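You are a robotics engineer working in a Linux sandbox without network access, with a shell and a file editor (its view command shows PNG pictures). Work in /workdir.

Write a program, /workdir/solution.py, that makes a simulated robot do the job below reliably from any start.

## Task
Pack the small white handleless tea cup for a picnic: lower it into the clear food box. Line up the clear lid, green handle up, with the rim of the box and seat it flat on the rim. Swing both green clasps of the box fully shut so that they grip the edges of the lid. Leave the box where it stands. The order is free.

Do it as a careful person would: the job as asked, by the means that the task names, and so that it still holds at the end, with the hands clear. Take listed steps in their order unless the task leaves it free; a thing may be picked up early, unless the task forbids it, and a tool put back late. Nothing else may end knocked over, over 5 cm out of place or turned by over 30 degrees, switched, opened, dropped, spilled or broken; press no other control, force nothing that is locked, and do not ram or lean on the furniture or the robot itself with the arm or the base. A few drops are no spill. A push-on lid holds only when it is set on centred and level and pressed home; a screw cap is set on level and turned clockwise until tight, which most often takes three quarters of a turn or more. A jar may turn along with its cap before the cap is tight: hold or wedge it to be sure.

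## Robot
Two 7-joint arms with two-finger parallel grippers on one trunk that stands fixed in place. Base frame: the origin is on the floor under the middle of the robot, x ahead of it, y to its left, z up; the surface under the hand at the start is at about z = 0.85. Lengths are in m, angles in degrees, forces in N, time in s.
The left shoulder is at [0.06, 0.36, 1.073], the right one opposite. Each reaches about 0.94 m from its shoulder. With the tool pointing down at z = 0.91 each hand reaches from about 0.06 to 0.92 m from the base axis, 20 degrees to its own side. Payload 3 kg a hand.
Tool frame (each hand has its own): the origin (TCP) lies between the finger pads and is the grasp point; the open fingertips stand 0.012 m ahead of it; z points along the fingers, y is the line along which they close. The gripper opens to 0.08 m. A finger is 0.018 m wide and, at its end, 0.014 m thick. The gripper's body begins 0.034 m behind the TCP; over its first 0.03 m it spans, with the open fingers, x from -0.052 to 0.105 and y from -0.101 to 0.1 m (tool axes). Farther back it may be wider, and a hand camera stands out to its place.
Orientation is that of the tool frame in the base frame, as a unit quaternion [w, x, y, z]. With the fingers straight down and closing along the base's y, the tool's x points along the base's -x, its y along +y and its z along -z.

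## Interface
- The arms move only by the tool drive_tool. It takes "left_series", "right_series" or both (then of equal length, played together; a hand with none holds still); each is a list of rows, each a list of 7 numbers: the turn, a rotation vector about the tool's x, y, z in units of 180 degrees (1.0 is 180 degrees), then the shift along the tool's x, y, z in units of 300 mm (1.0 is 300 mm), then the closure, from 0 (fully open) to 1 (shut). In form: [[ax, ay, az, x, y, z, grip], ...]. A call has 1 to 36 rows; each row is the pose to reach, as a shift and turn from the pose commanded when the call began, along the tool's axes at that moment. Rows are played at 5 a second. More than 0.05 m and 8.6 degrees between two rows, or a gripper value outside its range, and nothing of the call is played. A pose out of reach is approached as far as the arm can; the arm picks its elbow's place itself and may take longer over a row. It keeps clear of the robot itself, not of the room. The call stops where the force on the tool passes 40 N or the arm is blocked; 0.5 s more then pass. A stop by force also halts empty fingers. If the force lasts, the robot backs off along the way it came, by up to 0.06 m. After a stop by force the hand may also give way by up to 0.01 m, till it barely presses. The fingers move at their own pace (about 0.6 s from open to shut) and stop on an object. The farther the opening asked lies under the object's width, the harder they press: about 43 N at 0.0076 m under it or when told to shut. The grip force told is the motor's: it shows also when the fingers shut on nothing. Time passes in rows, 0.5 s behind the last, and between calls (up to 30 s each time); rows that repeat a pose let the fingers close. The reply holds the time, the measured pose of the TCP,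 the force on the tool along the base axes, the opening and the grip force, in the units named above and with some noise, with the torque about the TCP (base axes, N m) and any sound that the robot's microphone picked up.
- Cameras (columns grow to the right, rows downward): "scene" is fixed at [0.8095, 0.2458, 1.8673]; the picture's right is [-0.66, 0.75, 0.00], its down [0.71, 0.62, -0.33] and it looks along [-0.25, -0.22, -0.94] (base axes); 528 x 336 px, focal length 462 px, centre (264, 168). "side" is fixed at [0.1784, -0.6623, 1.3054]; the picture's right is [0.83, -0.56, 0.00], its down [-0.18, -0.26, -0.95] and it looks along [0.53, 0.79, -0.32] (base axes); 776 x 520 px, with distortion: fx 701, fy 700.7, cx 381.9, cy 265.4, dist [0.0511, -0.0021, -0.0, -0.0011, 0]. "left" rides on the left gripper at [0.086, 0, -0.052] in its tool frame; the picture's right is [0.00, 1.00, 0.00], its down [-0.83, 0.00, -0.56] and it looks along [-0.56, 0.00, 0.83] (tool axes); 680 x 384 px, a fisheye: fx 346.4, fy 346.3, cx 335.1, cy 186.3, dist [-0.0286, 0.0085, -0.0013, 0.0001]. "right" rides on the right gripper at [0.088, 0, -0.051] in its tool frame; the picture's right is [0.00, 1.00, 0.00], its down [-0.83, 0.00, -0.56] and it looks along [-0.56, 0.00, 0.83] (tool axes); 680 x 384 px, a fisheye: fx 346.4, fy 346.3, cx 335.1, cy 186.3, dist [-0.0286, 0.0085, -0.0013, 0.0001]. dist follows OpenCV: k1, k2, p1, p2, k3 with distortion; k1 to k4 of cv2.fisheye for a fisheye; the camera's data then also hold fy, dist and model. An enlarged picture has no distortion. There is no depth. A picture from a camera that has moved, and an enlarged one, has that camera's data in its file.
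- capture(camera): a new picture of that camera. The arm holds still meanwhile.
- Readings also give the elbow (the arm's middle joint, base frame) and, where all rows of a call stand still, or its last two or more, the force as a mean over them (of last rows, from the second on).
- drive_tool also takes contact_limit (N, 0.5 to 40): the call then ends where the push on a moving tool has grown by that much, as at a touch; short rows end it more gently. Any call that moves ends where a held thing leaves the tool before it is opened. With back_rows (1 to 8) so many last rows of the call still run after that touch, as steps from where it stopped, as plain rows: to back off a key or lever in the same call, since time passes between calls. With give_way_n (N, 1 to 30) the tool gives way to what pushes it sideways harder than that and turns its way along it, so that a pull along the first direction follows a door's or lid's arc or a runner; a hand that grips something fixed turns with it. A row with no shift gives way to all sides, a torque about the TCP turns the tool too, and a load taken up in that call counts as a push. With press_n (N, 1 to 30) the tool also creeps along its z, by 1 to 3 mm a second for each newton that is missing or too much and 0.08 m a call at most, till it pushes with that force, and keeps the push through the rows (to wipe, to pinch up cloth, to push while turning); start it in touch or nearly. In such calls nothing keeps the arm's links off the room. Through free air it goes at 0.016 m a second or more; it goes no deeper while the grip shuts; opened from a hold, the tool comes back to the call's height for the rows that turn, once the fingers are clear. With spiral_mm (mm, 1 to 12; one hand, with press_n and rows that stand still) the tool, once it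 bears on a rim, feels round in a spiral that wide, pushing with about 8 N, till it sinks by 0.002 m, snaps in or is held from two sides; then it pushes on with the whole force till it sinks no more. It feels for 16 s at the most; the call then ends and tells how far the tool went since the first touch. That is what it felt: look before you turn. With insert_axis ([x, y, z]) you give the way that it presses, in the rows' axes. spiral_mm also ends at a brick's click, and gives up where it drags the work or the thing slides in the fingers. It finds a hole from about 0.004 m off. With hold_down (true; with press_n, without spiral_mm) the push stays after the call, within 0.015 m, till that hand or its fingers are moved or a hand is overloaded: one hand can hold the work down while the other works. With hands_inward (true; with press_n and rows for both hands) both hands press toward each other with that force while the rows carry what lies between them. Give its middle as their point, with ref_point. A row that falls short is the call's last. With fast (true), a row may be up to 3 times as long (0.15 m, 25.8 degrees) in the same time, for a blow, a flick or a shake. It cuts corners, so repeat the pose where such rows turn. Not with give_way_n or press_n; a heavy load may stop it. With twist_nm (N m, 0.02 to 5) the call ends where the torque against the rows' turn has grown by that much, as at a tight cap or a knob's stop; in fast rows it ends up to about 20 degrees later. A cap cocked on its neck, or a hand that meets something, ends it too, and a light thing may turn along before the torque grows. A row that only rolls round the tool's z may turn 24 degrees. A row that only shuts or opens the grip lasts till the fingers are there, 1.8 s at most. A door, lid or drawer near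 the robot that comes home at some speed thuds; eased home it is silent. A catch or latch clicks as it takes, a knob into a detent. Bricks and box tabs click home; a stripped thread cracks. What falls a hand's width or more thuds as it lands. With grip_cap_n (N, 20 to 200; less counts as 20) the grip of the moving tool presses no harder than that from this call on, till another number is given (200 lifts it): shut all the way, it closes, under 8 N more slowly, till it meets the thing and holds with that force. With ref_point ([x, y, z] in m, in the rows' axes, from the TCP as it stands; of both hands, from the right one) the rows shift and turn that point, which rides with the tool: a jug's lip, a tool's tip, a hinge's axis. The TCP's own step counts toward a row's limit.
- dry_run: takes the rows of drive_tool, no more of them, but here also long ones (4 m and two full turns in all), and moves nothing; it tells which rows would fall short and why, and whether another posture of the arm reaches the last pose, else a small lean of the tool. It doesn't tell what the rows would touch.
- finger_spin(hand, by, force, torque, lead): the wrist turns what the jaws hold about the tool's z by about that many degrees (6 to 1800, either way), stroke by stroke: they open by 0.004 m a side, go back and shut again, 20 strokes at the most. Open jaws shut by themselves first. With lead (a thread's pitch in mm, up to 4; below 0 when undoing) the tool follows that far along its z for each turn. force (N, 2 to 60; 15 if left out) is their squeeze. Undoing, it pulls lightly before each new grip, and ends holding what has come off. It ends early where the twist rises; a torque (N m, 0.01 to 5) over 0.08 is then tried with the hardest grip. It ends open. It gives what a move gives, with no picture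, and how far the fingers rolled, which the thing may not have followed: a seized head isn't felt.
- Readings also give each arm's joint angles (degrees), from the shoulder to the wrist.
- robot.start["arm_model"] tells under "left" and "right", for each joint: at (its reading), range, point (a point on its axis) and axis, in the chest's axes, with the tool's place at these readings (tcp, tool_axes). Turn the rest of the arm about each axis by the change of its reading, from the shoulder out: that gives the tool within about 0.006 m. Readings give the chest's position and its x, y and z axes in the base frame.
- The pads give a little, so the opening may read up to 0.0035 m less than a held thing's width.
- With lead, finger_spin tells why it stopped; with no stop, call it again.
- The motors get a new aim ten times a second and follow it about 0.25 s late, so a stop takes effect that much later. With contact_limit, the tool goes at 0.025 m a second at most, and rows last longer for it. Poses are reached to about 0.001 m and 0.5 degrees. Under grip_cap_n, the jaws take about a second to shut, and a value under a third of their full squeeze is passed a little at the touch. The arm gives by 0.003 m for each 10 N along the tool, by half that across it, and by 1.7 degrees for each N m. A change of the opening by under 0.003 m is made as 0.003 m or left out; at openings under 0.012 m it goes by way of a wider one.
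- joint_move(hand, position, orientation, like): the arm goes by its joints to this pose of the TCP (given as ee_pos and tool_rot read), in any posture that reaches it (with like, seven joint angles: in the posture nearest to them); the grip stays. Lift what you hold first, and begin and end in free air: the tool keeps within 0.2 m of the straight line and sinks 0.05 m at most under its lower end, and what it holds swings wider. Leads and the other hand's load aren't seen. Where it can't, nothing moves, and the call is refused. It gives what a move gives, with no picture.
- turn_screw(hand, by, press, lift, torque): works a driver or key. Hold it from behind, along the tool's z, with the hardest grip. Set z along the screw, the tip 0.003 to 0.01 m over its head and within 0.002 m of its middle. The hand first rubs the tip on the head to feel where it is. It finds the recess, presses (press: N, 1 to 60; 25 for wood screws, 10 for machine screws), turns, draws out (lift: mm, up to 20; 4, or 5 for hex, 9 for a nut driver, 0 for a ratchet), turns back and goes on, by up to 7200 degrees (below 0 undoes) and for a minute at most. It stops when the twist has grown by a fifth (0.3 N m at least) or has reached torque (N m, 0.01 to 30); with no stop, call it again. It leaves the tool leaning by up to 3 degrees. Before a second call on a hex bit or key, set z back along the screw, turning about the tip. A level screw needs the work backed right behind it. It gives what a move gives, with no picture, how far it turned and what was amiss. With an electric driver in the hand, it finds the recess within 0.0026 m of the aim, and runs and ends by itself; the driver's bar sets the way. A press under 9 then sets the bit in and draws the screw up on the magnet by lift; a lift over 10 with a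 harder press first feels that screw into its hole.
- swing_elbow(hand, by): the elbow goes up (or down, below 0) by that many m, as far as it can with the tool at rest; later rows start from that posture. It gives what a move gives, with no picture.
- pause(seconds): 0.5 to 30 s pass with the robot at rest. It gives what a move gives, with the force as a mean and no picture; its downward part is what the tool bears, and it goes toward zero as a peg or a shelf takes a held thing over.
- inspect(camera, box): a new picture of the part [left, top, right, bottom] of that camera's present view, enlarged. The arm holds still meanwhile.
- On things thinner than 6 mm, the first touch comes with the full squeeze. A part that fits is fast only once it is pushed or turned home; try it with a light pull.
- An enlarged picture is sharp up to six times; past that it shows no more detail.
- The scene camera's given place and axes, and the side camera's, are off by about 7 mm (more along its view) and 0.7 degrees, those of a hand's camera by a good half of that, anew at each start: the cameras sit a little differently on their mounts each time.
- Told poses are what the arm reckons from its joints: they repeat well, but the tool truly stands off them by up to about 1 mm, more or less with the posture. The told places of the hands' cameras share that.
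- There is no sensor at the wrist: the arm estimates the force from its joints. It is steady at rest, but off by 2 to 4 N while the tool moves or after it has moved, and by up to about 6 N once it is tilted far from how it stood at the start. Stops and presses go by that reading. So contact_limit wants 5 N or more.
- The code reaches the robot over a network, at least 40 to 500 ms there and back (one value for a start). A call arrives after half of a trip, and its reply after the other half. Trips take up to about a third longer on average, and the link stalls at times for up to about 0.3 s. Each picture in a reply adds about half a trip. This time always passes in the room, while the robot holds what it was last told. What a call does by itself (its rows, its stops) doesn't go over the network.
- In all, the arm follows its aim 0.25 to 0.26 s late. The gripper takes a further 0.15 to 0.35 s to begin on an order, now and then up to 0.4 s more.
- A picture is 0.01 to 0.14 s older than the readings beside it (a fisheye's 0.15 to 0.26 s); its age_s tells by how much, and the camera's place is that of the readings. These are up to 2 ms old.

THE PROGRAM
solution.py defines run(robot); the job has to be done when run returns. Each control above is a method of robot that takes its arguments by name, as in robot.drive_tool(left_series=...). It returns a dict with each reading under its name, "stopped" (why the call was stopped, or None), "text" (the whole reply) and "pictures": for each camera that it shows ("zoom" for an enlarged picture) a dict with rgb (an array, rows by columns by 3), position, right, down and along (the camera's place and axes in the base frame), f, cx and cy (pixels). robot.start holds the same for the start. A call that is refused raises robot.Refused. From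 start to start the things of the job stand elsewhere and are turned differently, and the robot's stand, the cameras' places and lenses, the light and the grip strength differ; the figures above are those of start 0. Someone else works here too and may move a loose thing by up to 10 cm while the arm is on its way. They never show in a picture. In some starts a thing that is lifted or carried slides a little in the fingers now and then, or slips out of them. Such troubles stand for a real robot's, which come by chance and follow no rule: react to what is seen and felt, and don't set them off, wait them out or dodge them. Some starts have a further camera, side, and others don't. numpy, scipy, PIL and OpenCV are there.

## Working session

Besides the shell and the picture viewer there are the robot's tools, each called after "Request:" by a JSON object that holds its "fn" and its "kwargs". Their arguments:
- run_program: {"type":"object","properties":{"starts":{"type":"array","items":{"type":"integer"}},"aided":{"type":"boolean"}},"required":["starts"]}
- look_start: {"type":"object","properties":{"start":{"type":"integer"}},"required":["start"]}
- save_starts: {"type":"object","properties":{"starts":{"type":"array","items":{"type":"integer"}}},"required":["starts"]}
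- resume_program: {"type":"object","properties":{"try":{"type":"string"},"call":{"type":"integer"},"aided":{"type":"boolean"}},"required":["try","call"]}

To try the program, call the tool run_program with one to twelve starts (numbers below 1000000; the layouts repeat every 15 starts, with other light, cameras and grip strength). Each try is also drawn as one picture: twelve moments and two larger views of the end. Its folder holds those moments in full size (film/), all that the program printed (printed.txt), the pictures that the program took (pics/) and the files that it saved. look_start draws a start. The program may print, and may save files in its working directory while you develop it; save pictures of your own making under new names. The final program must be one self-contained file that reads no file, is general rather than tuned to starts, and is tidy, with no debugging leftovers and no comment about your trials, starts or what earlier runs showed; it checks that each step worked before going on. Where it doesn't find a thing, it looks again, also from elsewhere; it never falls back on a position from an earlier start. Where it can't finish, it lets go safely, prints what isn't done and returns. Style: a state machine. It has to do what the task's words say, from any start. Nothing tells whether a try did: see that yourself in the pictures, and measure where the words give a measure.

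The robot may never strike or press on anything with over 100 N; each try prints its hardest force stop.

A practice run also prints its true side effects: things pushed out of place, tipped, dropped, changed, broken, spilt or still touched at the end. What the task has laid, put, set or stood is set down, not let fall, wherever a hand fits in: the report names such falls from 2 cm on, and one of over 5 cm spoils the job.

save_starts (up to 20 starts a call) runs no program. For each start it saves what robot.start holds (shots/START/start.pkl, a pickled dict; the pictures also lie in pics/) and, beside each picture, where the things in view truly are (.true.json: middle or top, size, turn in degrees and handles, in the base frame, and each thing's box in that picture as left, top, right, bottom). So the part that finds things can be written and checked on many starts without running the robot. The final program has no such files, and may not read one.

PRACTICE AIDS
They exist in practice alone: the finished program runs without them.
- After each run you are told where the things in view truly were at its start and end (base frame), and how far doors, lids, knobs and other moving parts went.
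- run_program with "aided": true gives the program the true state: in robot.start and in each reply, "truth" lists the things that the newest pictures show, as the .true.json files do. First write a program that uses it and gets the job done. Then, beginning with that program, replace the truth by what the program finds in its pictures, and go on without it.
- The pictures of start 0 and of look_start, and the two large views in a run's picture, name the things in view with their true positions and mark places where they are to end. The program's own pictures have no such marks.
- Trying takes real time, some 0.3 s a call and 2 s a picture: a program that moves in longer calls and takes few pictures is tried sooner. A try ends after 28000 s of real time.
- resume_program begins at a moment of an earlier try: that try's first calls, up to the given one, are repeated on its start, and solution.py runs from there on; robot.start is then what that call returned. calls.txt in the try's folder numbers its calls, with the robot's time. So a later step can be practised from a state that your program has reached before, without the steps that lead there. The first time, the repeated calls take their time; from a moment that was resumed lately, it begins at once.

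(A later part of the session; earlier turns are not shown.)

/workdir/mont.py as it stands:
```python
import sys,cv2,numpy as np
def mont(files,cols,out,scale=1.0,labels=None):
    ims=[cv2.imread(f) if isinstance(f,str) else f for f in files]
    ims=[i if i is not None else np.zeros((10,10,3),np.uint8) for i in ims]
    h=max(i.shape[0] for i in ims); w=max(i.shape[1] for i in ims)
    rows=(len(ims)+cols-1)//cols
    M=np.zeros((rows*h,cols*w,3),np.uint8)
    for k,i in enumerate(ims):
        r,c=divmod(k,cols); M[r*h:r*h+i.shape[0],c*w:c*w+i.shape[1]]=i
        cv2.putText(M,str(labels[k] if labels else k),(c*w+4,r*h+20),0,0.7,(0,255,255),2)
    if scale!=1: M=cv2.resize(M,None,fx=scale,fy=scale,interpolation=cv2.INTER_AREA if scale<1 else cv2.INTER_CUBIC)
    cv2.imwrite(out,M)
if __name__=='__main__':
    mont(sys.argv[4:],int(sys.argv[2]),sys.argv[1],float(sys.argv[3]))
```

```bash
cd /workdir && cat src/e_job.py src/z_dbg.py build.py
```

```text
# ---------------------------------------------------------------- the job

LOOKOUTS = [(0.46, 0.24, 0), (0.6, 0.2, -50), (0.5, 0.42, 10), (0.62, 0.28, 0), (0.66, 0.3, -110)]  # left hand
CALIBRATION_VIEWS = [(60, 0), (20, 12), (-20, -25), (-60, 0)]   # yaw and pitch
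SEATING_SHIFTS = [(0, 0), (0, 0), (1, 0), (-1, 0), (0, 1), (0, -1), (1, 1), (-1, -1), (1, -1), (-1, 1)]  # mm
CUP_WIDTHS, HANDLE_WIDTHS = (0.054, 0.066), (0.003, 0.01)
HANDLE_OPENING, STROKE_OPENING = 0.04, 0.05


# The side of one finger lifts a clasp by friction, takes hold again further down and swings it home.
# Each stage: the clasp's angle, how far the finger bears on it and how far its tip reaches below the heel.
STROKE = [(100, -0.005, 0.006), (100, 0.0035, 0.006), (75, 0.0055, 0.006), (75, 0.0015, 0.006),
          (75, 0.0015, 0.016), (75, 0.006, 0.016), (40, 0.006, 0.0125), (13, 0.006, 0.009)]
LAST_PUSHES = [(angle, 0.006, 0.009) for angle in range(9, -12, -4)]


def stroke(hinge, tilt, camera_inboard, finger, stages):
    """The tool poses for these stages of the stroke, with the tool held in the given way."""
    facing = 1 if camera_inboard else -1
    tool = pointing(np.zeros(3), 90 - 90 * facing, tilt * facing)
    poses = []
    for angle, bears_on, below in stages:
        heel, lip = CLASP_SECTION[:2] @ turn(-Y * angle)
        proud = max(0.0, (heel - lip) @ tool.R[:, 0] * facing)
        contact = [facing * (FINGER_WIDTH / 2 + proud - bears_on), finger * 0.03, FINGERTIP - below]
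        poses.append(hinge @ tool.shifted(heel - tool(contact)))
    return poses


def subdivided(stages):
    """The stages with steps of no more than 5 degrees or 3 mm between them."""
    return np.concatenate([np.linspace(a, b, int(np.max(np.abs(np.subtract(b, a)) / [5, 0.003, 0.003])) + 2)[1:]
                           for a, b in zip(stages, stages[1:])])


class Job:
    """The states of the job; each checks its own outcome and returns the state that follows."""

    def __init__(self, robot):
        self.left, self.right = self.hands = Hand(robot, "left"), Hand(robot, "right")
        self.views = []
        self.box = self.cup = self.lid = None
        self.hand = self.left
        self.picked_at = self.hold = self.seat = None
        self.covered = False
        self.open_ends, self.clicked_ends = [], set()

    # ---- looking and planning

    def use(self, hand):
        """Makes this the working hand, with the other one out of its way."""
        self.hand = hand
        for other in self.hands:
            if other is not hand and np.linalg.norm(other.pose.p - other.rest.p) > 0.02:
                other.travel(other.rest)
        return hand

    def look(self):
        view = self.hand.look()
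        if self.hand.calibrated:
            self.views.append(view)
        return view

    def search(self, hands, finder, name):
        """Looks from one place after another until the finder sees its thing."""
        for (x, y, yaw), hand in itertools.product(LOOKOUTS, hands):
            self.use(hand).travel(pointing([x, y * hand.side, 1.2], yaw * hand.side))
            found = finder(self.look())
            if found is not None:
                return found
        raise Setback(f"the {name} is not to be seen")

    def update_box(self, view):
        """Measures the box anew; False if the picture does not show it."""
        shape = COVERED_BOX if self.covered else BOX
        box = fit(view, shape, self.box, STANDING) or spot(view, shape, self.box.p[2], STANDING)
        if box:
            self.box = box @ Pose.level(np.zeros(3), 180 * round((self.box.yaw - box.yaw) / 180))
        return box is not None

    def watch_box(self):
        """Looks at the box from above, across its length, and from other sides if need be."""
        hand = self.hand
        poses = [hand.drawn_in(watching(self.box(Z * BOX_HEIGHT), distance, self.box.yaw + yaw, 10))
                 for distance, yaw in ((0.21, 90), (0.21, -90), (0.3, 45), (0.3, -135))]
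        poses = [pose for pose in poses if np.isfinite(hand.strain([pose]))]
        for pose in sorted(poses, key=lambda pose: (pose.p[2] > TRAVEL + 0.1, abs(hand.wrist_turn(pose)[0]))):
            hand.travel(pose)
            view = self.look()
            if self.update_box(view):
                return view
        shape = COVERED_BOX if self.covered else BOX
        self.box = self.search(self.hands, lambda view: spot(view, shape, self.box.p[2], STANDING), "box")
        raise Setback("the box was not where it had been")

    def crowding(self, pose, opening, clutter=True):
        """A cost for how much of the gripper dips into the box or into room not seen to be empty."""
        points = pose(underside(opening))
        x, y, z = np.abs(self.box.inverse()(points)).T
        top = np.zeros(len(points))
        top[(x < 0.118) & (y < 0.04)] = 0.0 if self.covered else HINGE[2] + 0.008
        top[(x < HALF_LENGTH) & (y < HALF_WIDTH)] = BOX_HEIGHT + 0.004 * self.covered
        if self.covered:
            top[(x < 0.04) & (y < 0.006)] = SEAT + HANDLE_HEIGHT + 0.004
        cost = 1000 * np.clip(top - z, 0, None).sum()
        if clutter:
            empty = np.any([view.sample(view.bare, points[None])[0] > 0.5 for view in self.views], axis=0)
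            cost += 20 * np.clip(CLUTTER_HEIGHT - z[~empty & (points[:, 0] > CLUTTER_FROM)], 0, 0.025).sum()
        return cost

    def choose(self, options, name):
        """Takes the cheapest of (cost, hand, poses, plan) whose poses the hand can reach."""
        rated = [(cost + hand.strain(poses), hand, poses, plan) for cost, hand, poses, plan in options]
        for cost, hand, poses, plan in sorted(rated, key=lambda option: option[0])[:15]:
            if np.isfinite(cost) and self.use(hand).can_reach([hand.raised(poses[0]), *poses]):
                DBG("   chose", hand.name, "cost %.2f" % cost, "strain %.2f" % hand.strain(poses), "spare %.3f" % min(hand.spare_reach(p) for p in poses), "twist", [round(hand.wrist_turn(p)[0]) for p in poses], "yaw %.0f lean %.0f" % (sum(hand.wrist_turn(poses[0])), 180 - poses[0].tilt), [x for x in plan if not isinstance(x, Pose)] if isinstance(plan, tuple) else "") #D
                return hand, plan
        raise Setback(f"no hand reaches the {name}")

    def check_hold(self, widths, name):
        if not widths[0] < self.hand.width < widths[1]:
            raise Setback(f"the {name} is not between the fingers")

    def let_go(self):
        """Sets down what is held where it was taken from, and lifts the hand clear."""
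        hand = self.hand
        hand.settle()
        if self.picked_at and hand.width > hand.opening + 0.002:
            if np.linalg.norm(hand.pose.p - self.picked_at.p) > 0.01:
                hand.travel(self.picked_at.shifted(Z * 0.04))
            hand.touch(self.picked_at.shifted(-Z * 0.005), 0.003, 6)
        if self.picked_at:
            hand.grip(min(FULL_OPENING, hand.width + HANDLE_OPENING))
            self.picked_at = None
        hand.rise()

    # ---- states

    def find_box(self):
        self.box = self.search(self.hands[::-1], lambda view: spot(view, BOX, COUNTER, UNCALIBRATED), "box")
        return "calibrate"

    def calibrate(self):
        for hand in (self.right, self.left):
            if hand.calibrated:
                continue
            target, views, poses = self.box(Z * BOX_HEIGHT), [], []
            for yaw, pitch in CALIBRATION_VIEWS:
                yaw = bearing(target - hand.shoulder) + yaw * hand.side
                self.use(hand).travel(hand.drawn_in(watching(target, 0.23, yaw, pitch)))
                view = self.look()
                pose = fit(view, BOX, self.box, UNCALIBRATED) or spot(view, BOX, COUNTER, UNCALIBRATED)
                if pose:
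                    views.append(view)
                    poses.append(pose)
            if len(views) < 3:
                raise Setback("the box shows in too few pictures")
            mount, box, quality = calibrate(views, poses)
            DBG("   calib", hand.name, mount.p * 1e3, np.degrees(Rotation.from_matrix(mount.R).as_rotvec()), box.p * 1e3, box.yaw, "q %.2f" % quality) #D
            if quality < 0.45 or abs(box.p[2] - COUNTER) > 0.01:
                raise Setback("the pictures of the box do not agree")
            hand.mount, hand.calibrated, self.box = mount, True, box
            self.views += views
        return "find cup"

    def find_cup(self):
        self.cup = self.search(self.hands, lambda view: spot_cup(view, self.box.p[2]), "cup")
        inside = np.all(np.abs(self.box.inverse()(self.cup))[:2] < [HALF_LENGTH, HALF_WIDTH])
        return "check cup" if inside else "pick cup"

    def pick_cup(self):
        options = []
        for pitch, depth, yaw in itertools.product((0, 8, 16, -8), (0.013, 0.007), range(0, 360, 15)):
            hold = pointing(Z * (CUP_HEIGHT - depth), 0, pitch)
            grasp = Pose.level(self.cup, yaw) @ hold
            cost = self.crowding(grasp, FULL_OPENING) + abs(pitch) / 8 + (depth < 0.01)
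            for hand, side in itertools.product(self.hands, (90, -90)):
                seat = Pose.level(Z * BOX_FLOOR, side)
                poses = [grasp.shifted(Z * 0.06), grasp, (self.box @ seat @ hold).shifted(Z * 0.1)]
                options.append((cost + 0.5 * (hand is not self.hand), hand, poses, (grasp, hold, seat)))
        hand, (grasp, self.hold, self.seat) = self.choose(options, "cup")

        hand.opening = FULL_OPENING
        hand.travel(grasp.shifted(Z * 0.065))
        cup = spot_cup(self.look(), self.cup[2], self.cup, 0.015)
        if cup is None:
            raise Setback("the cup is not where it was")
        grasp = grasp.shifted(cup - self.cup)
        hand.move(grasp.shifted(Z * 0.04))
        hand.move(grasp, 0.005, contact_limit=8)
        self.picked_at = grasp
        hand.grip(0.0, grip_cap_n=30)
        DBG("   width", hand.width) #D
        self.check_hold(CUP_WIDTHS, "cup")
        hand.rise()
        self.check_hold(CUP_WIDTHS, "cup")
        return "place cup"

    def place_cup(self):
        hand = self.hand
        hand.travel(hand.raised(self.box @ self.seat @ self.hold))
        if not self.update_box(self.look()):
            self.watch_box()
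        place = self.box @ self.seat @ self.hold
        hand.move(place.shifted(Z * 0.1))
        self.check_hold(CUP_WIDTHS, "cup")
        hand.touch(place.shifted(Z * 0.012), 0.005, 8)
        landed = hand.touch(place.shifted(-Z * 0.008), 0.0015, 5)
        self.check_hold(CUP_WIDTHS, "cup")
        DBG("   landed", landed, (hand.pose.p - place.p) * 1e3) #D
        if not landed or hand.pose.p[2] > place.p[2] + 0.025:
            raise Setback("the cup did not come to rest on the floor of the box")
        hand.grip(FULL_OPENING)
        self.picked_at = None
        hand.move(place.shifted(Z * 0.05), 0.01)
        return "check cup"

    def check_cup(self):
        view = self.watch_box()
        if spot_cup(view, self.box.p[2] + BOX_FLOOR, self.box.p, HALF_LENGTH - CUP_RADIUS) is None:
            raise Setback("the cup does not stand in the box")
        return "find lid"

    def find_lid(self):
        def finder(view):
            for foot in (0.0, BOX_HEIGHT):
                lid = spot(view, LID, self.box.p[2] + foot, LOOSE)
                if shows_handle(view, lid):
                    return lid
            return None

        self.covered = False
        self.lid = self.search(self.hands[::-1], finder, "lid")
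        return "pick lid"

    def pick_lid(self):
        options = []
        for pitch, roll, end in itertools.product((0, 7, 14, -7, -14), (0, 7, -7, 14, -14), (0, 180)):
            # Off centre towards the camera, so that the lid's near edge stays in the picture.
            hold = Pose.level(np.zeros(3), end) @ pointing([-0.011, 0, HANDLE_HEIGHT - 0.004], 0, pitch, roll)
            grasp = self.lid @ hold
            cost = self.crowding(grasp, HANDLE_OPENING, False) + (abs(pitch) + 1.5 * abs(roll)) / 10
            for hand, side in itertools.product(self.hands, (0, 180)):
                seat = Pose.level(Z * SEAT, side)
                poses = [grasp.shifted(Z * 0.07), grasp, (self.box @ seat @ hold).shifted(Z * 0.04)]
                options.append((cost + 0.3 * (hand is not self.hand), hand, poses, (hold, seat)))
        hand, (self.hold, self.seat) = self.choose(options, "lid")

        hand.opening = HANDLE_OPENING
        hand.travel((self.lid @ self.hold).shifted(Z * 0.07))
        self.sight_lid()
        grasp = self.lid @ self.hold
        hand.move(grasp.shifted(Z * 0.035))
        hand.move(grasp, 0.005, contact_limit=8)
        self.sight_lid()
        self.picked_at = hand.pose
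        hand.grip(0.0, grip_cap_n=200)
        DBG("   width", hand.width) #D
        self.check_hold(HANDLE_WIDTHS, "handle")
        self.hold = self.lid.inverse() @ hand.pose
        self.measure_hold()
        hand.rise()
        self.check_hold(HANDLE_WIDTHS, "handle")
        return "seat lid"

    def sight_lid(self):
        self.lid = fit(self.look(), LID, self.lid, LOOSE)
        if self.lid is None:
            raise Setback("the lid is not where it was")

    def measure_hold(self):
        """Measures how the lid sits in the fingers; returns the picture."""
        view = self.look()
        self.check_hold(HANDLE_WIDTHS, "handle")
        lid = fit(view, LID, self.hand.pose @ self.hold.inverse(), LOOSE, least=0.28)
        if lid is None:
            raise Setback("the lid does not show in the fingers")
        self.hold = lid.inverse() @ self.hand.pose
        return view

    def seat_lid(self):
        hand = self.hand
        for shift in SEATING_SHIFTS:
            self.line_up()
            seat = self.box @ self.seat.shifted(np.array([*shift, 0]) / 1000)
            hand.move((seat @ self.hold).shifted(Z * 0.02), 0.01)
            self.measure_hold()
            place = seat @ self.hold
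            for height in (0.011, 0.009, 0.008, 0.0075, 0.007):
                hand.move(place.shifted(Z * height))
                hand.settle()
                error = place.shifted(Z * height).inverse() @ hand.pose
                DBG("   align", error.p * 1e3, np.degrees(Rotation.from_matrix(error.R).as_rotvec())) #D
                if height < 0.01 and np.hypot(*error.p[:2]) < 0.0004 and abs(error.yaw) < 0.3:
                    break
            landed = hand.touch(place.shifted(-Z * 0.006), 0.001, 6)
            hand.settle()
            self.check_hold(HANDLE_WIDTHS, "handle")
            lid = hand.pose @ self.hold.inverse()
            DBG("   landed", landed, (self.box @ self.seat).inverse()(lid.p) * 1e3, "yaw %.2f" % wrap(lid.yaw - self.box.yaw, 180), hand.reply[hand.name + "_ft_force"]) #D
            if landed and lid.p[2] < seat.p[2] + 0.0013:
                hand.grip(HANDLE_OPENING)
                self.picked_at, self.covered = None, True
                hand.rise()
                return "check box"
        raise Setback("the lid does not sink onto the rim")

    def line_up(self):
        """Measures the held lid and the box in one picture, from where the box's end shows through the lid."""
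        def viewpoint():
            place = self.box @ self.seat @ self.hold
            return place.shifted(0.025 * unit(place.R[:, 0] * [1, 1, 0]) + Z * 0.04)

        hand = self.hand
        for _ in range(4):
            hand.travel(viewpoint())
            if not self.update_box(self.measure_hold()):
                self.watch_box()
            elif np.linalg.norm(viewpoint().p - hand.pose.p) < 0.008:
                return
        raise Setback("the lid cannot be brought over the box")

    def check_box(self):
        view = self.watch_box()
        if not shows_handle(view, self.box.shifted(Z * SEAT)):
            print("check box: the lid does not lie on the rim")
            return "find lid"
        self.open_ends = []
        for end in (0, 180):
            angle = clasp_angle(view, hinge_frame(self.box, end))
            if angle is None or angle > CLASP_SHUT * (2 if end in self.clicked_ends else 1):
                self.open_ends.append(end)
        return "shut clasp" if self.open_ends else "done"

    def shut_clasp(self):
        # The far clasp first: its stroke edges the box away from what stands behind it.
        end = max(self.open_ends, key=lambda end: hinge_frame(self.box, end).p[0])
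        options = []
        for style in itertools.product((15, 8, 3), (True, False), (1, -1)):
            poses = stroke(hinge_frame(self.box, end), *style, [STROKE[0], STROKE[-1]])
            cost = self.crowding(poses[0], STROKE_OPENING) + {15: 0, 8: 0.5, 3: 50}[style[0]]
            options += [(cost + 0.3 * (hand is not self.hand), hand, poses, style) for hand in self.hands]
        watcher = self.hand
        hand, style = self.choose(options, "clasp")
        if hand is not watcher:
            self.watch_box()

        hinge = hinge_frame(self.box, end)
        start = stroke(hinge, *style, STROKE[:1])[0].shifted(hinge.R @ X * 0.00025 * style[0])
        hand.opening = STROKE_OPENING
        hand.travel(hand.drawn_in(start.shifted(Z * 0.06)))
        if clasp_angle(self.look(), hinge) is None:
            raise Setback("the clasp is not where it was")
        hand.move(start.shifted(Z * 0.045))
        if hand.touch(start, 0.005, 7):
            short = hand.pose.p[2] - start.p[2]
            if short > 0.004:
                raise Setback("something is in the way beside the clasp")
            hinge = hinge.shifted(Z * (short + 0.001))
        hand.settle()
        DBG("   at clasp", (hand.pose.p - start.p) * 1e3) #D
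        self.clicked_ends.discard(end)
        for stages in (subdivided(STROKE), *([push] for push in LAST_PUSHES)):
            stopped = hand.follow(stroke(hinge, *style, stages), contact_limit=15)
            DBG("   step", stages[-1][0]) #D
            if hand.clicked:
                self.clicked_ends.add(end)
            if stopped or hand.clicked:
                break
        hand.move(hand.pose.shifted(hinge.R @ X * 0.007))
        hand.rise()
        return "check box"


# For each state: what it does, where to go on after a setback, and what is still to do at that point.
STATES = {
    "find box": (Job.find_box, "find box", "cup, lid and clasps"),
    "calibrate": (Job.calibrate, "find box", "cup, lid and clasps"),
    "find cup": (Job.find_cup, "find cup", "cup, lid and clasps"),
    "pick cup": (Job.pick_cup, "find cup", "cup, lid and clasps"),
    "place cup": (Job.place_cup, "find cup", "cup, lid and clasps"),
    "check cup": (Job.check_cup, "find cup", "cup, lid and clasps"),
    "find lid": (Job.find_lid, "find lid", "lid and clasps"),
    "pick lid": (Job.pick_lid, "find lid", "lid and clasps"),
    "seat lid": (Job.seat_lid, "find lid", "lid and clasps"),
    "check box": (Job.check_box, "check box", "clasps"),
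    "shut clasp": (Job.shut_clasp, "check box", "clasps"),
}
MOST_VISITS = 9


def run(robot):
    job = Job(robot)
    DBG_INIT(job) #D
    visits = dict.fromkeys(STATES, 0)
    state = "find box"
    while state != "done":
        action, fallback, remaining = STATES[state]
        visits[state] += 1
        if visits[state] > MOST_VISITS:
            print(f"Giving up at '{state}'. Not done: {remaining}.")
            break
        DBG(state, job.hand.reply["clock"]) #D
        try:
            state = action(job)
        except (Setback, robot.Refused) as trouble:
            print(f"{state}: {trouble}")
            attempt(robot, job.let_go)
            state = fallback
    else:
        print("The cup is packed, the lid is seated and both clasps are shut.")
    attempt(robot, job.let_go)
    attempt(robot, lambda: job.use(None))
    DBG_END() #D


def attempt(robot, action):
    try:
        action()
    except (Setback, robot.Refused) as trouble:
        print(f"While clearing the hands: {trouble}")


import pickle
np.set_printoptions(suppress=True, linewidth=200, precision=1)
_LOG, _LINES, _ST = [], [], {}
def DBG(*a):
    s = " ".join(str(x) for x in a); _LINES.append(s)
    if not s.startswith(" "): _ST["state"] = a[0]
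    if _ST.get("echo"): print(s)
    else: open("debug.txt", "a").write(s + "\n")
def NAMES(shape): return {id(BOX): "box", id(LID): "lid", id(COVERED_BOX): "covered"}[id(shape)]
def CAPTURE(hand):
    r = hand.robot.capture(camera=hand.name); c = r["pictures"][hand.name]
    _LOG.append(dict(h=hand.name, tag=_ST.get("state"), c=c, R=hand.pose.R, p=hand.pose.p, w=hand.width, truth=r.get("truth"), mount=(hand.mount.R, hand.mount.p), box=_ST["job"].box and (_ST["job"].box.R, _ST["job"].box.p)))
    s = ""
    for t in r.get("truth") or []:
        if t["name"] in ("small tea cup", "clear food box", "clear box lid"): s += f" {t['name'][-3:]} {t['centre']} {t['yaw']} {t['tilt']};"
        if t["name"] == "green box clasp": s += f" c {t['now']};"
    DBG(f"  look#{len(_LOG) - 1}", hand.name, "t", hand.reply["clock"], s)
    return c
def DBG_INIT(job): _ST["job"] = job
def DBG_END():
    for l in _LOG: l["c"] = dict(l["c"], rgb=cv2.imencode(".png", l["c"]["rgb"])[1])
    pickle.dump(_LOG, open("log.pkl", "wb"))
import sys,glob
src=''.join(open(f).read() for f in sorted(glob.glob('/workdir/src/[a-y]_*.py')))
if sys.argv[1:]==['final']:
    src=''.join(l for l in src.splitlines(True) if not l.rstrip().endswith('#D'))
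else:
    src+=open('/workdir/src/z_dbg.py').read()
    for f in sys.argv[1:]: src+=open(f).read()
compile(src,'solution.py','exec')
open('/workdir/solution.py','w').write(src)
print(len(src.splitlines()),'lines')
```

```bash
cd /workdir && cat src/c_vis.py
```

```text
# ---------------------------------------------------------------- pictures

class View:
    """A picture of a hand's fisheye camera; mount corrects the camera's told place."""

    def __init__(self, picture, mount):
        axes = np.c_[picture["right"], picture["down"], picture["along"]]
        self.told = Pose(Rotation.from_matrix(axes).as_matrix(), picture["position"])
        self.pose = self.told @ mount
        self.focal = np.array([picture["f"], picture.get("fy", picture["f"])])
        self.centre = np.array([picture["cx"], picture["cy"]]) - 0.5
        self.dist = picture["dist"]
        rgb = picture["rgb"].astype(np.float32)
        smooth = cv2.GaussianBlur(rgb, (0, 0), 0.8)
        red, green, blue = cv2.split(smooth)
        pale = cv2.GaussianBlur(rgb.min(axis=2), (0, 0), 0.7)
        white = max(np.percentile(pale, 99), 60.0)
        self.pale = pale / white
        self.lime = (np.clip(((green - blue) / (green + 10) - 0.25) / 0.3, 0, 1)
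                     * np.clip((green / (red + 5) - 1.0) / 0.12, 0, 1))
        # The dark, grey counter; the lower third is left out for the dark finger pads.
        bare = (smooth.max(axis=2) < 0.4 * white) & (np.ptp(smooth, axis=2) < 0.1 * white)
        bare[2 * len(bare) // 3:] = False
        self.bare = cv2.erode(bare.astype(np.float32), np.ones((5, 5)))

    def project(self, points):
        q = self.pose.inverse()(points)
        r = np.hypot(q[..., 0], q[..., 1]) + 1e-12
        angle = np.minimum(np.arctan2(r, q[..., 2]), 1.6)
        bent = angle * np.polyval([*self.dist[::-1], 1.0], angle ** 2)
        return self.centre + self.focal * q[..., :2] * (bent / r)[..., None]

    def sample(self, image, points):
        """The image's values at a table of points; NaN outside the picture."""
        return cv2.remap(image, self.project(points).astype(np.float32), None, cv2.INTER_LINEAR,
                         borderMode=cv2.BORDER_CONSTANT, borderValue=np.nan)


class Shape:
    """The pale bands that run round the box or the lid, and points on its green parts.

    Each band is (inset from the lid's edge, height, half width, brightness).
    """

    def __init__(self, corner, bands, green):
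        inset, height, self.radii, self.gains = np.array(bands).T
        inner = np.array([HALF_LENGTH - corner, HALF_WIDTH - corner, 0])
        centres = [inner * [sx, sy, 0] for sx, sy in ((1, 1), (-1, 1), (-1, -1), (1, -1))]
        track = []
        for k, centre in enumerate(centres):
            count = int(np.linalg.norm(centre - centres[k - 1]) / 0.004)
            track += [(p, heading(90 * k)) for p in np.linspace(centres[k - 1], centre, count + 1)]
            track += [(centre, heading(90 * k + a)) for a in (15, 30, 45, 60, 75)]
        self.points = np.array([p + np.outer(corner - inset, out) + np.outer(height, Z) for p, out in track])
        self.tangents = np.array([np.cross(Z, out) for _, out in track])
        self.sides = np.abs(self.tangents[:, 0]) > 0.9
        self.corners = ~self.sides & (np.abs(self.points[:, 0, 1]) > CLASP_WIDTH / 2 + 0.003)
        self.green = np.array(green)


ACROSS = np.linspace(-0.028, 0.028, 9)
BOX = Shape(0.0198, [(0.0026, 0.0825, 0.0018, 1), (0.0009, 0.077, 0.0014, 0.67)],
            [[end * 0.11, t, 0.063] for end in (1, -1) for t in ACROSS])
LID = Shape(0.0188, [(0.0011, 0.007, 0.0013, 1), (0, 0.0008, 0.0008, 0.82)],
            [[t, 0, HANDLE_HEIGHT] for t in ACROSS])
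COVERED_BOX = Shape(0.019, [(0.0011, 0.085, 0.0013, 1), (0.0026, 0.0825, 0.0018, 0.8),
                            (0, 0.0788, 0.0008, 0.9), (0.0009, 0.077, 0.0014, 0.7)],
                    LID.green + Z * SEAT)

# How unsure a pose is, as shifts (m) and turns (rad)
UNCALIBRATED = np.array([0.015, 0.015, 0.015, 0.02, 0.02, 0.04])
STANDING = np.array([0.008, 0.008, 0.001, 0.003, 0.003, 0.05])
LOOSE = np.array([0.006, 0.006, 0.006, 0.07, 0.07, 0.05])


class Match:
    """How well a shape's bands match the picture when slid sideways, sample by sample."""

    def __init__(self, view, shape, pose, search):
        bands = pose(shape.points) - view.pose.p
        ray, tangent = bands[:, 0], shape.tangents @ pose.R.T
        depth = np.linalg.norm(ray, axis=1)
        side = unit(np.cross(tangent, ray))
        scale = depth[:, None] / np.einsum("nbk,nk->nb", bands, unit(ray))
        offsets = np.einsum("nbk,nk->nb", bands, side) * scale
        pixel = depth / view.focal[0]
        step = max(0.4 * np.median(pixel), 1e-4)
        margin = shape.radii.max() + 3 * pixel[:, None]
        span = int((np.abs(offsets) + margin).max() / step) + 1
        slack = int(search / step) + 2
        grid = np.arange(-span, span + 1) * step
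        blur = (1.3 * pixel + 1e-4)[:, None, None]
        inside = (shape.radii * scale)[..., None] - np.abs(grid - offsets[..., None])
        template = unit(np.diff((shape.gains[:, None] * (1 + np.tanh(inside / blur))).max(axis=1)))
        window = ((grid[1:] > offsets.min(axis=1, keepdims=True) - margin)
                  & (grid[1:] < offsets.max(axis=1, keepdims=True) + margin))

        line = np.arange(-span - slack, span + slack + 1) * step
        across = view.pose.p + ray[:, None] + side[:, None] * line[:, None]
        slope = np.diff(np.mean([view.sample(view.pale, across + tangent[:, None] * t)
                                 for t in np.linspace(-0.0016, 0.0016, 5)], axis=0))
        windows = np.lib.stride_tricks.sliding_window_view(slope, 2 * span, axis=1)
        self.seen = ~(np.isnan(windows[:, slack]) & window).any(axis=1)
        windows = np.nan_to_num(windows)
        overlap = np.einsum("nsk,nk->ns", windows, template)
        energy = np.einsum("nsk,nk->ns", windows ** 2, window.astype(float))
        faint = (0.03 ** 2 * step / pixel)[:, None]
        self.curves = np.clip(overlap / np.sqrt(energy + faint), 0, None) * self.seen[:, None]
        self.step, self.slack, self.parts = step, slack, (shape.sides, shape.corners)
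        self.lever = np.c_[side, np.cross(view.pose.p + ray - pose.p, side)]

        best = np.argmax(overlap * self.curves, axis=1)
        strength = self.curves[np.arange(len(best)), best]
        self.found = rows = np.flatnonzero((best > 0) & (best < 2 * slack) & (strength > 0.5))
        before, peak, after = (overlap[rows, best[rows] + k] for k in (-1, 0, 1))
        fine = np.clip(0.5 * (after - before) / np.maximum(2 * peak - before - after, 1e-9), -1, 1)
        self.shift = (best[rows] - slack + fine) * step
        self.local = shape.points[rows, 0]
        self.normals = unit(np.cross(tangent[rows], ray[rows] + side[rows] * self.shift[:, None])) @ view.pose.R
        self.weights = strength[rows] ** 2 / pixel[rows]

    def quality(self):
        """The mean match, from 0 to 1, of the long sides or of the corners, whichever is worse."""
        return min(self.curves[part, self.slack].sum() / max(self.seen[part].sum(), part.sum() / 2)
                   for part in self.parts)

    def consensus(self, spread):
        """The step of the pose that most samples agree on, out of steps that fit a few each."""
        steps = np.zeros((1, 6))
        if len(self.found):
            picks = np.random.default_rng(0).integers(len(self.found), size=(1500, 7))
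            a = self.lever[self.found][picks] * spread
            at = a.transpose(0, 2, 1)
            solved = np.linalg.solve(at @ a + 0.0005 ** 2 * np.eye(6), at @ self.shift[picks, None])[..., 0]
            steps = np.r_[steps, solved[np.abs(solved).max(axis=1) < 2.5] * spread]
        index = np.clip(np.rint(steps @ self.lever.T / self.step).astype(int) + self.slack, 0, 2 * self.slack)
        return steps[np.argmax(self.curves[np.arange(len(self.curves)), index].sum(axis=1))]

    def misfit(self, camera, pose):
        """How far, in pixels, the matched samples lie from where this camera would see them."""
        return np.sum(camera.inverse()(pose(self.local)) * self.normals, axis=1) * self.weights


def fit(view, shape, pose, spread, least=0.35):
    """The shape's pose in the picture, near a pose that is unsure by spread; None if it is not there."""
    start = pose #D
    for search in (1.6 * spread[0], 0.8 * spread[0]):
        pose = pose.nudged(Match(view, shape, pose, search).consensus(spread))
    for search in (0.0015, 0.001):
        match = Match(view, shape, pose, search)
        step = least_squares(lambda x: np.r_[match.misfit(view.pose, pose.nudged(x * spread)), x],
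                             np.zeros(6), loss="cauchy", f_scale=0.6).x
        pose = pose.nudged(step * spread)
    DBG("   fit", NAMES(shape), "q %.2f" % Match(view, shape, pose, 0.0).quality(), "green %.2f" % np.nan_to_num(view.sample(view.lime, pose(shape.green[None]))).mean(), pose.p * 1e3, "yaw %.2f tilt %.2f" % (pose.yaw, pose.tilt), "moved", (pose.p - start.p) * 1e3) #D
    return pose if Match(view, shape, pose, 0.0).quality() > least else None


CELL = 0.0025
CELLS = np.stack(np.meshgrid(np.arange(0.3, 1.05, CELL), np.arange(-0.65, 0.65, CELL), [0.0],
                             indexing="ij"), axis=-1)[:, :, 0]


def gather(overhead, offsets):
    """For every cell of a picture from above, the mean of the cells at these offsets from it."""
    steps = np.rint(offsets[:, :2] / CELL).astype(int)
    edge = np.abs(steps).max()
    padded, (rows, columns) = np.pad(overhead, edge), overhead.shape
    return sum(padded[i:i + rows, j:j + columns] for i, j in steps + edge) / len(steps)


def spot(view, shape, foot, spread):
    """Searches the whole picture for the shape standing at this height; its pose or None."""
    pale, lime = (np.nan_to_num(view.sample(image, CELLS + Z * (foot + height))) for image, height in
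                  ((view.pale, shape.points[0, 0, 2]), (view.lime, shape.green[0, 2])))
    pale, lime = cv2.GaussianBlur(pale, (0, 0), 1.2), cv2.dilate(lime, np.ones((3, 3)))
    xx, xy, yy = (cv2.Sobel(pale, -1, *order) for order in ((0, 2), (1, 1), (2, 0)))
    best, pose = 0.35, None
    for yaw in range(0, 180, 3):
        frame = Pose.level(Z * foot, yaw)
        score = 0.1 + gather(lime, frame(shape.green))
        for axis in (0, 1):
            nx, ny, _ = frame.R[:, 1 - axis]
            ridge = np.clip(-(nx * nx * xx + 2 * nx * ny * xy + ny * ny * yy) / 0.08, 0, 1)
            sides = shape.points[np.abs(shape.tangents[:, axis]) > 0.99, 0]
            score *= np.sqrt(gather(ridge, frame(sides[::4])))
        cell = np.unravel_index(np.argmax(score), score.shape)
        if score[cell] > best:
            best, pose = score[cell], frame.shifted(CELLS[cell])
    DBG("   spot", NAMES(shape), "%.2f" % best) #D
    return pose and fit(view, shape, pose, spread)


def shows_handle(view, lid):
    return lid is not None and np.nan_to_num(view.sample(view.lime, lid(LID.green[None]))).mean() > 0.7


def cup_scores(view, feet, margin):
    """How much the picture looks like an upright white cup standing at each of these places."""
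    outward = turn(np.outer(np.arange(0, 360, 9), Z))[:, :, 0]
    rim = feet[:, None] + Z * CUP_HEIGHT + outward * CUP_RADIUS
    base = feet[:, None] + Z * 0.002 + outward * CUP_FOOT_RADIUS
    extent = [np.sum((ring - view.pose.p) * outward, axis=2) / (view.pose.p[2] - ring[..., 2])
              for ring in (rim, base)]
    outline = np.where((extent[0] > extent[1])[..., None], rim, base)

    def contrast(bright, dark, full):
        a, b = view.sample(view.pale, bright), view.sample(view.pale, dark)
        return np.nan_to_num(np.clip((a - b) / (a + b + 0.1) / full, -1, 1)).mean(axis=1)

    lip = rim - outward * 0.0011
    return (contrast(outline - outward * margin, outline + outward * margin, 0.4)
            + 0.5 * contrast(lip, lip - outward * 1.5 * margin, 0.15))


def spot_cup(view, foot, near=None, within=0.0):
    """The foot of the cup standing at this height, anywhere or near a place; None if it is not seen."""
    feet = CELLS[::2, ::2].reshape(-1, 3) + Z * foot
    if near is not None:
        feet = feet[np.linalg.norm((feet - near)[:, :2], axis=1) < within]
    if not len(feet):
        return None
    scores = np.concatenate([cup_scores(view, feet[k:k + 8000], 0.004) for k in range(0, len(feet), 8000)])
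    DBG("   cup %.2f" % scores.max(), feet[np.argmax(scores)] * 1e3) #D
    if scores.max() < 0.75:
        return None
    fine = np.linspace(-0.004, 0.004, 17)
    feet = feet[np.argmax(scores)] + np.array(list(itertools.product(fine, fine, [0.0])))
    return feet[np.argmax(cup_scores(view, feet, 0.0012))]


def hinge_frame(box, end):
    """The frame of the clasp at this end (0 or 180) of the box: x outward, y along the hinge."""
    return box @ Pose.level(np.zeros(3), end) @ Pose.level(HINGE)


def clasp_angle(view, hinge):
    """How far a clasp stands open, from the outline of its bar; None if it is not seen."""
    bar = np.r_[CLASP_SECTION + Y * CLASP_WIDTH / 2, CLASP_SECTION - Y * CLASP_WIDTH / 2]
    angles = np.arange(0.0, 151.0, 2.0)
    outlines = np.zeros((len(angles), *view.lime.shape), np.uint8)
    for outline, angle in zip(outlines, angles):
        corners = np.rint(16 * view.project(hinge(bar @ turn(-Y * angle)))).astype(np.int32)
        cv2.fillConvexPoly(outline, cv2.convexHull(corners), 1, shift=4)
    swept = outlines.any(axis=0)
    green, outlines = view.lime[swept], outlines[:, swept]
    agreement = 2 * (outlines @ green) / (outlines.sum(axis=1) + green.sum() + 1)
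    DBG("   clasp", angles[np.argmax(agreement)], "%.2f" % agreement.max(), "shut %.2f" % agreement[:4].max(), "open %.2f" % agreement[15:].max()) #D
    return angles[np.argmax(agreement)] if agreement.max() > 0.5 else None


def calibrate(views, poses):
    """The camera's mount and the box's level pose that best explain several views of the box."""
    start = Pose.level(poses[-1].p * [1, 1, 0] + Z * COUNTER, poses[-1].yaw)
    poses = [p @ Pose.level(np.zeros(3), 180 * round((start.yaw - p.yaw) / 180)) for p in poses]

    def unpack(x):
        return Pose.level(np.zeros(3)).nudged(x[:6]), start.nudged(np.r_[x[6:9], 0, 0, x[9]])

    def misfit(x):
        mount, box = unpack(x)
        return np.concatenate([m.misfit(v.told @ mount, box) for v, m in zip(views, matches)] + [x / 0.05])

    x = np.zeros(10)
    for loss in ("soft_l1", "cauchy", "cauchy"):
        matches = [Match(view, BOX, pose, 0.0015) for view, pose in zip(views, poses)]
        x = least_squares(misfit, x, loss=loss, f_scale=0.7, x_scale=0.001).x
        mount, box = unpack(x)
        poses = [box] * len(views)
        for view in views:
            view.pose = view.told @ mount
    return mount, box, min(Match(view, BOX, box, 0.0).quality() for view in views)
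```

```bash
cd /workdir && ls runs/024_start14 runs/024_start14/pics | head -60; cat runs/024_start14/printed.txt | head -20; python3 dev/show.py 024_start14 10 11 13 15; cat dev/show.py; cat dev/x_common.py; cat dev/x1.py | head -60
```

```text
runs/024_start14:
calls.txt
debug.txt
film
film.png
log.pkl
pics
printed.txt
solution.py

runs/024_start14/pics:
000_left.json
000_left.png
000_right.json
000_right.png
000_scene.json
000_scene.png
000_side.json
000_side.png
005_right.json
005_right.png
009_right.json
009_right.png
012_right.json
012_right.png
016_right.json
016_right.png
020_right.json
020_right.png
026_left.json
026_left.png
029_left.json
029_left.png
033_left.json
033_left.png
037_left.json
037_left.png
041_left.json
041_left.png
047_left.json
047_left.png
066_left.json
066_left.png
071_right.json
071_right.png
076_left.json
076_left.png
081_right.json
081_right.png
086_left.json
086_left.png
091_right.json
091_right.png
096_left.json
096_left.png
101_right.json
101_right.png
106_left.json
106_left.png
111_right.json
pick cup: stopped in row 4 (left hand): the held thing left the tool; the commanded pose is now the measured one
find cup: the cup is not to be seen
find cup: the cup is not to be seen
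find cup: the cup is not to be seen
find cup: the cup is not to be seen
find cup: the cup is not to be seen
find cup: the cup is not to be seen
find cup: the cup is not to be seen
find cup: the cup is not to be seen
Giving up at 'find cup'. Not done: cup, lid and clasps.
import sys,pickle,cv2,numpy as np
sys.path.insert(0,'/workdir')
from mont import mont
def load(run): 
    L=pickle.load(open(f'/workdir/runs/{run}/log.pkl','rb'))
    for l in L: l['c']=dict(l['c'],rgb=cv2.imdecode(l['c']['rgb'],1))
    return L
if __name__=='__main__':
    L=load(sys.argv[1]); ims=[]
    for k in sys.argv[2:]:
        im=L[int(k)]['c']['rgb'][...,::-1].copy(); cv2.putText(im,f"{k} {L[int(k)]['tag']}",(5,20),0,0.6,(0,0,255),2); ims.append(im)
    mont(ims,2,'/tmp/m.png',1.0)

def truth(robot, cam="side"):
    r = robot.capture(camera=cam)
    T = r["truth"]
    b = [t for t in T if t["name"] == "clear food box"][0]
    return b, [t for t in T if t["name"] == "green box clasp"], r
def state(robot, hand, tag, cam="scene"):
    b, c, r = truth(robot, cam)
    print(tag, "box", b["centre"], b["yaw"], b["tilt"], "clasps", [t["now"] for t in c], "F", hand.reply[hand.name + "_ft_force"], "click" if hand.clicked else "", "err", ((hand.measured.p - hand.pose.p) * 1e3).round(1))
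    return b
def true_box(b):
    return Pose.level([b["centre"][0], b["centre"][1], 0.85], b["yaw"] + 90)

def do(robot, hand, box, end, style, err=(0,0)):
    print("==", hand.name, end, style, err)
    hinge = hinge_frame(box, end) @ Pose.level(np.array([err[0], 0, err[1]]) / 1000)
    outward = hinge.R @ X * 0.009
    def P(st): return stroke(hinge, *style, st)
    hand.opening = STROKE_OPENING
    first = P(STROKE[:1])[0]
    hand.travel(first.shifted(Z * 0.06))
    if hand.touch(first, 0.005, 7): print("BLOCKED", (hand.pose.p - first.p) * 1e3)
    hand.settle()
    for grp in [subdivided(STROKE[0:3]), subdivided(STROKE[2:6]), subdivided(STROKE[5:7]), subdivided(STROKE[6:8])] + [[l] for l in LAST_PUSHES]:
        hand.follow(P(grp), contact_limit=15)
        b = state(robot, hand, grp[-1][0])
        if hand.clicked: break
    hand.move(hand.pose.shifted(outward)); hand.rise()
    return true_box(b)
def run(robot):
    job = Job(robot); DBG_INIT(job); _ST["echo"] = True
    box = true_box(state(robot, job.right, "start"))
    for h, end, style, err in TRIALS:
        box = do(robot, job.use(getattr(job, h)), box, end, style, err)
```

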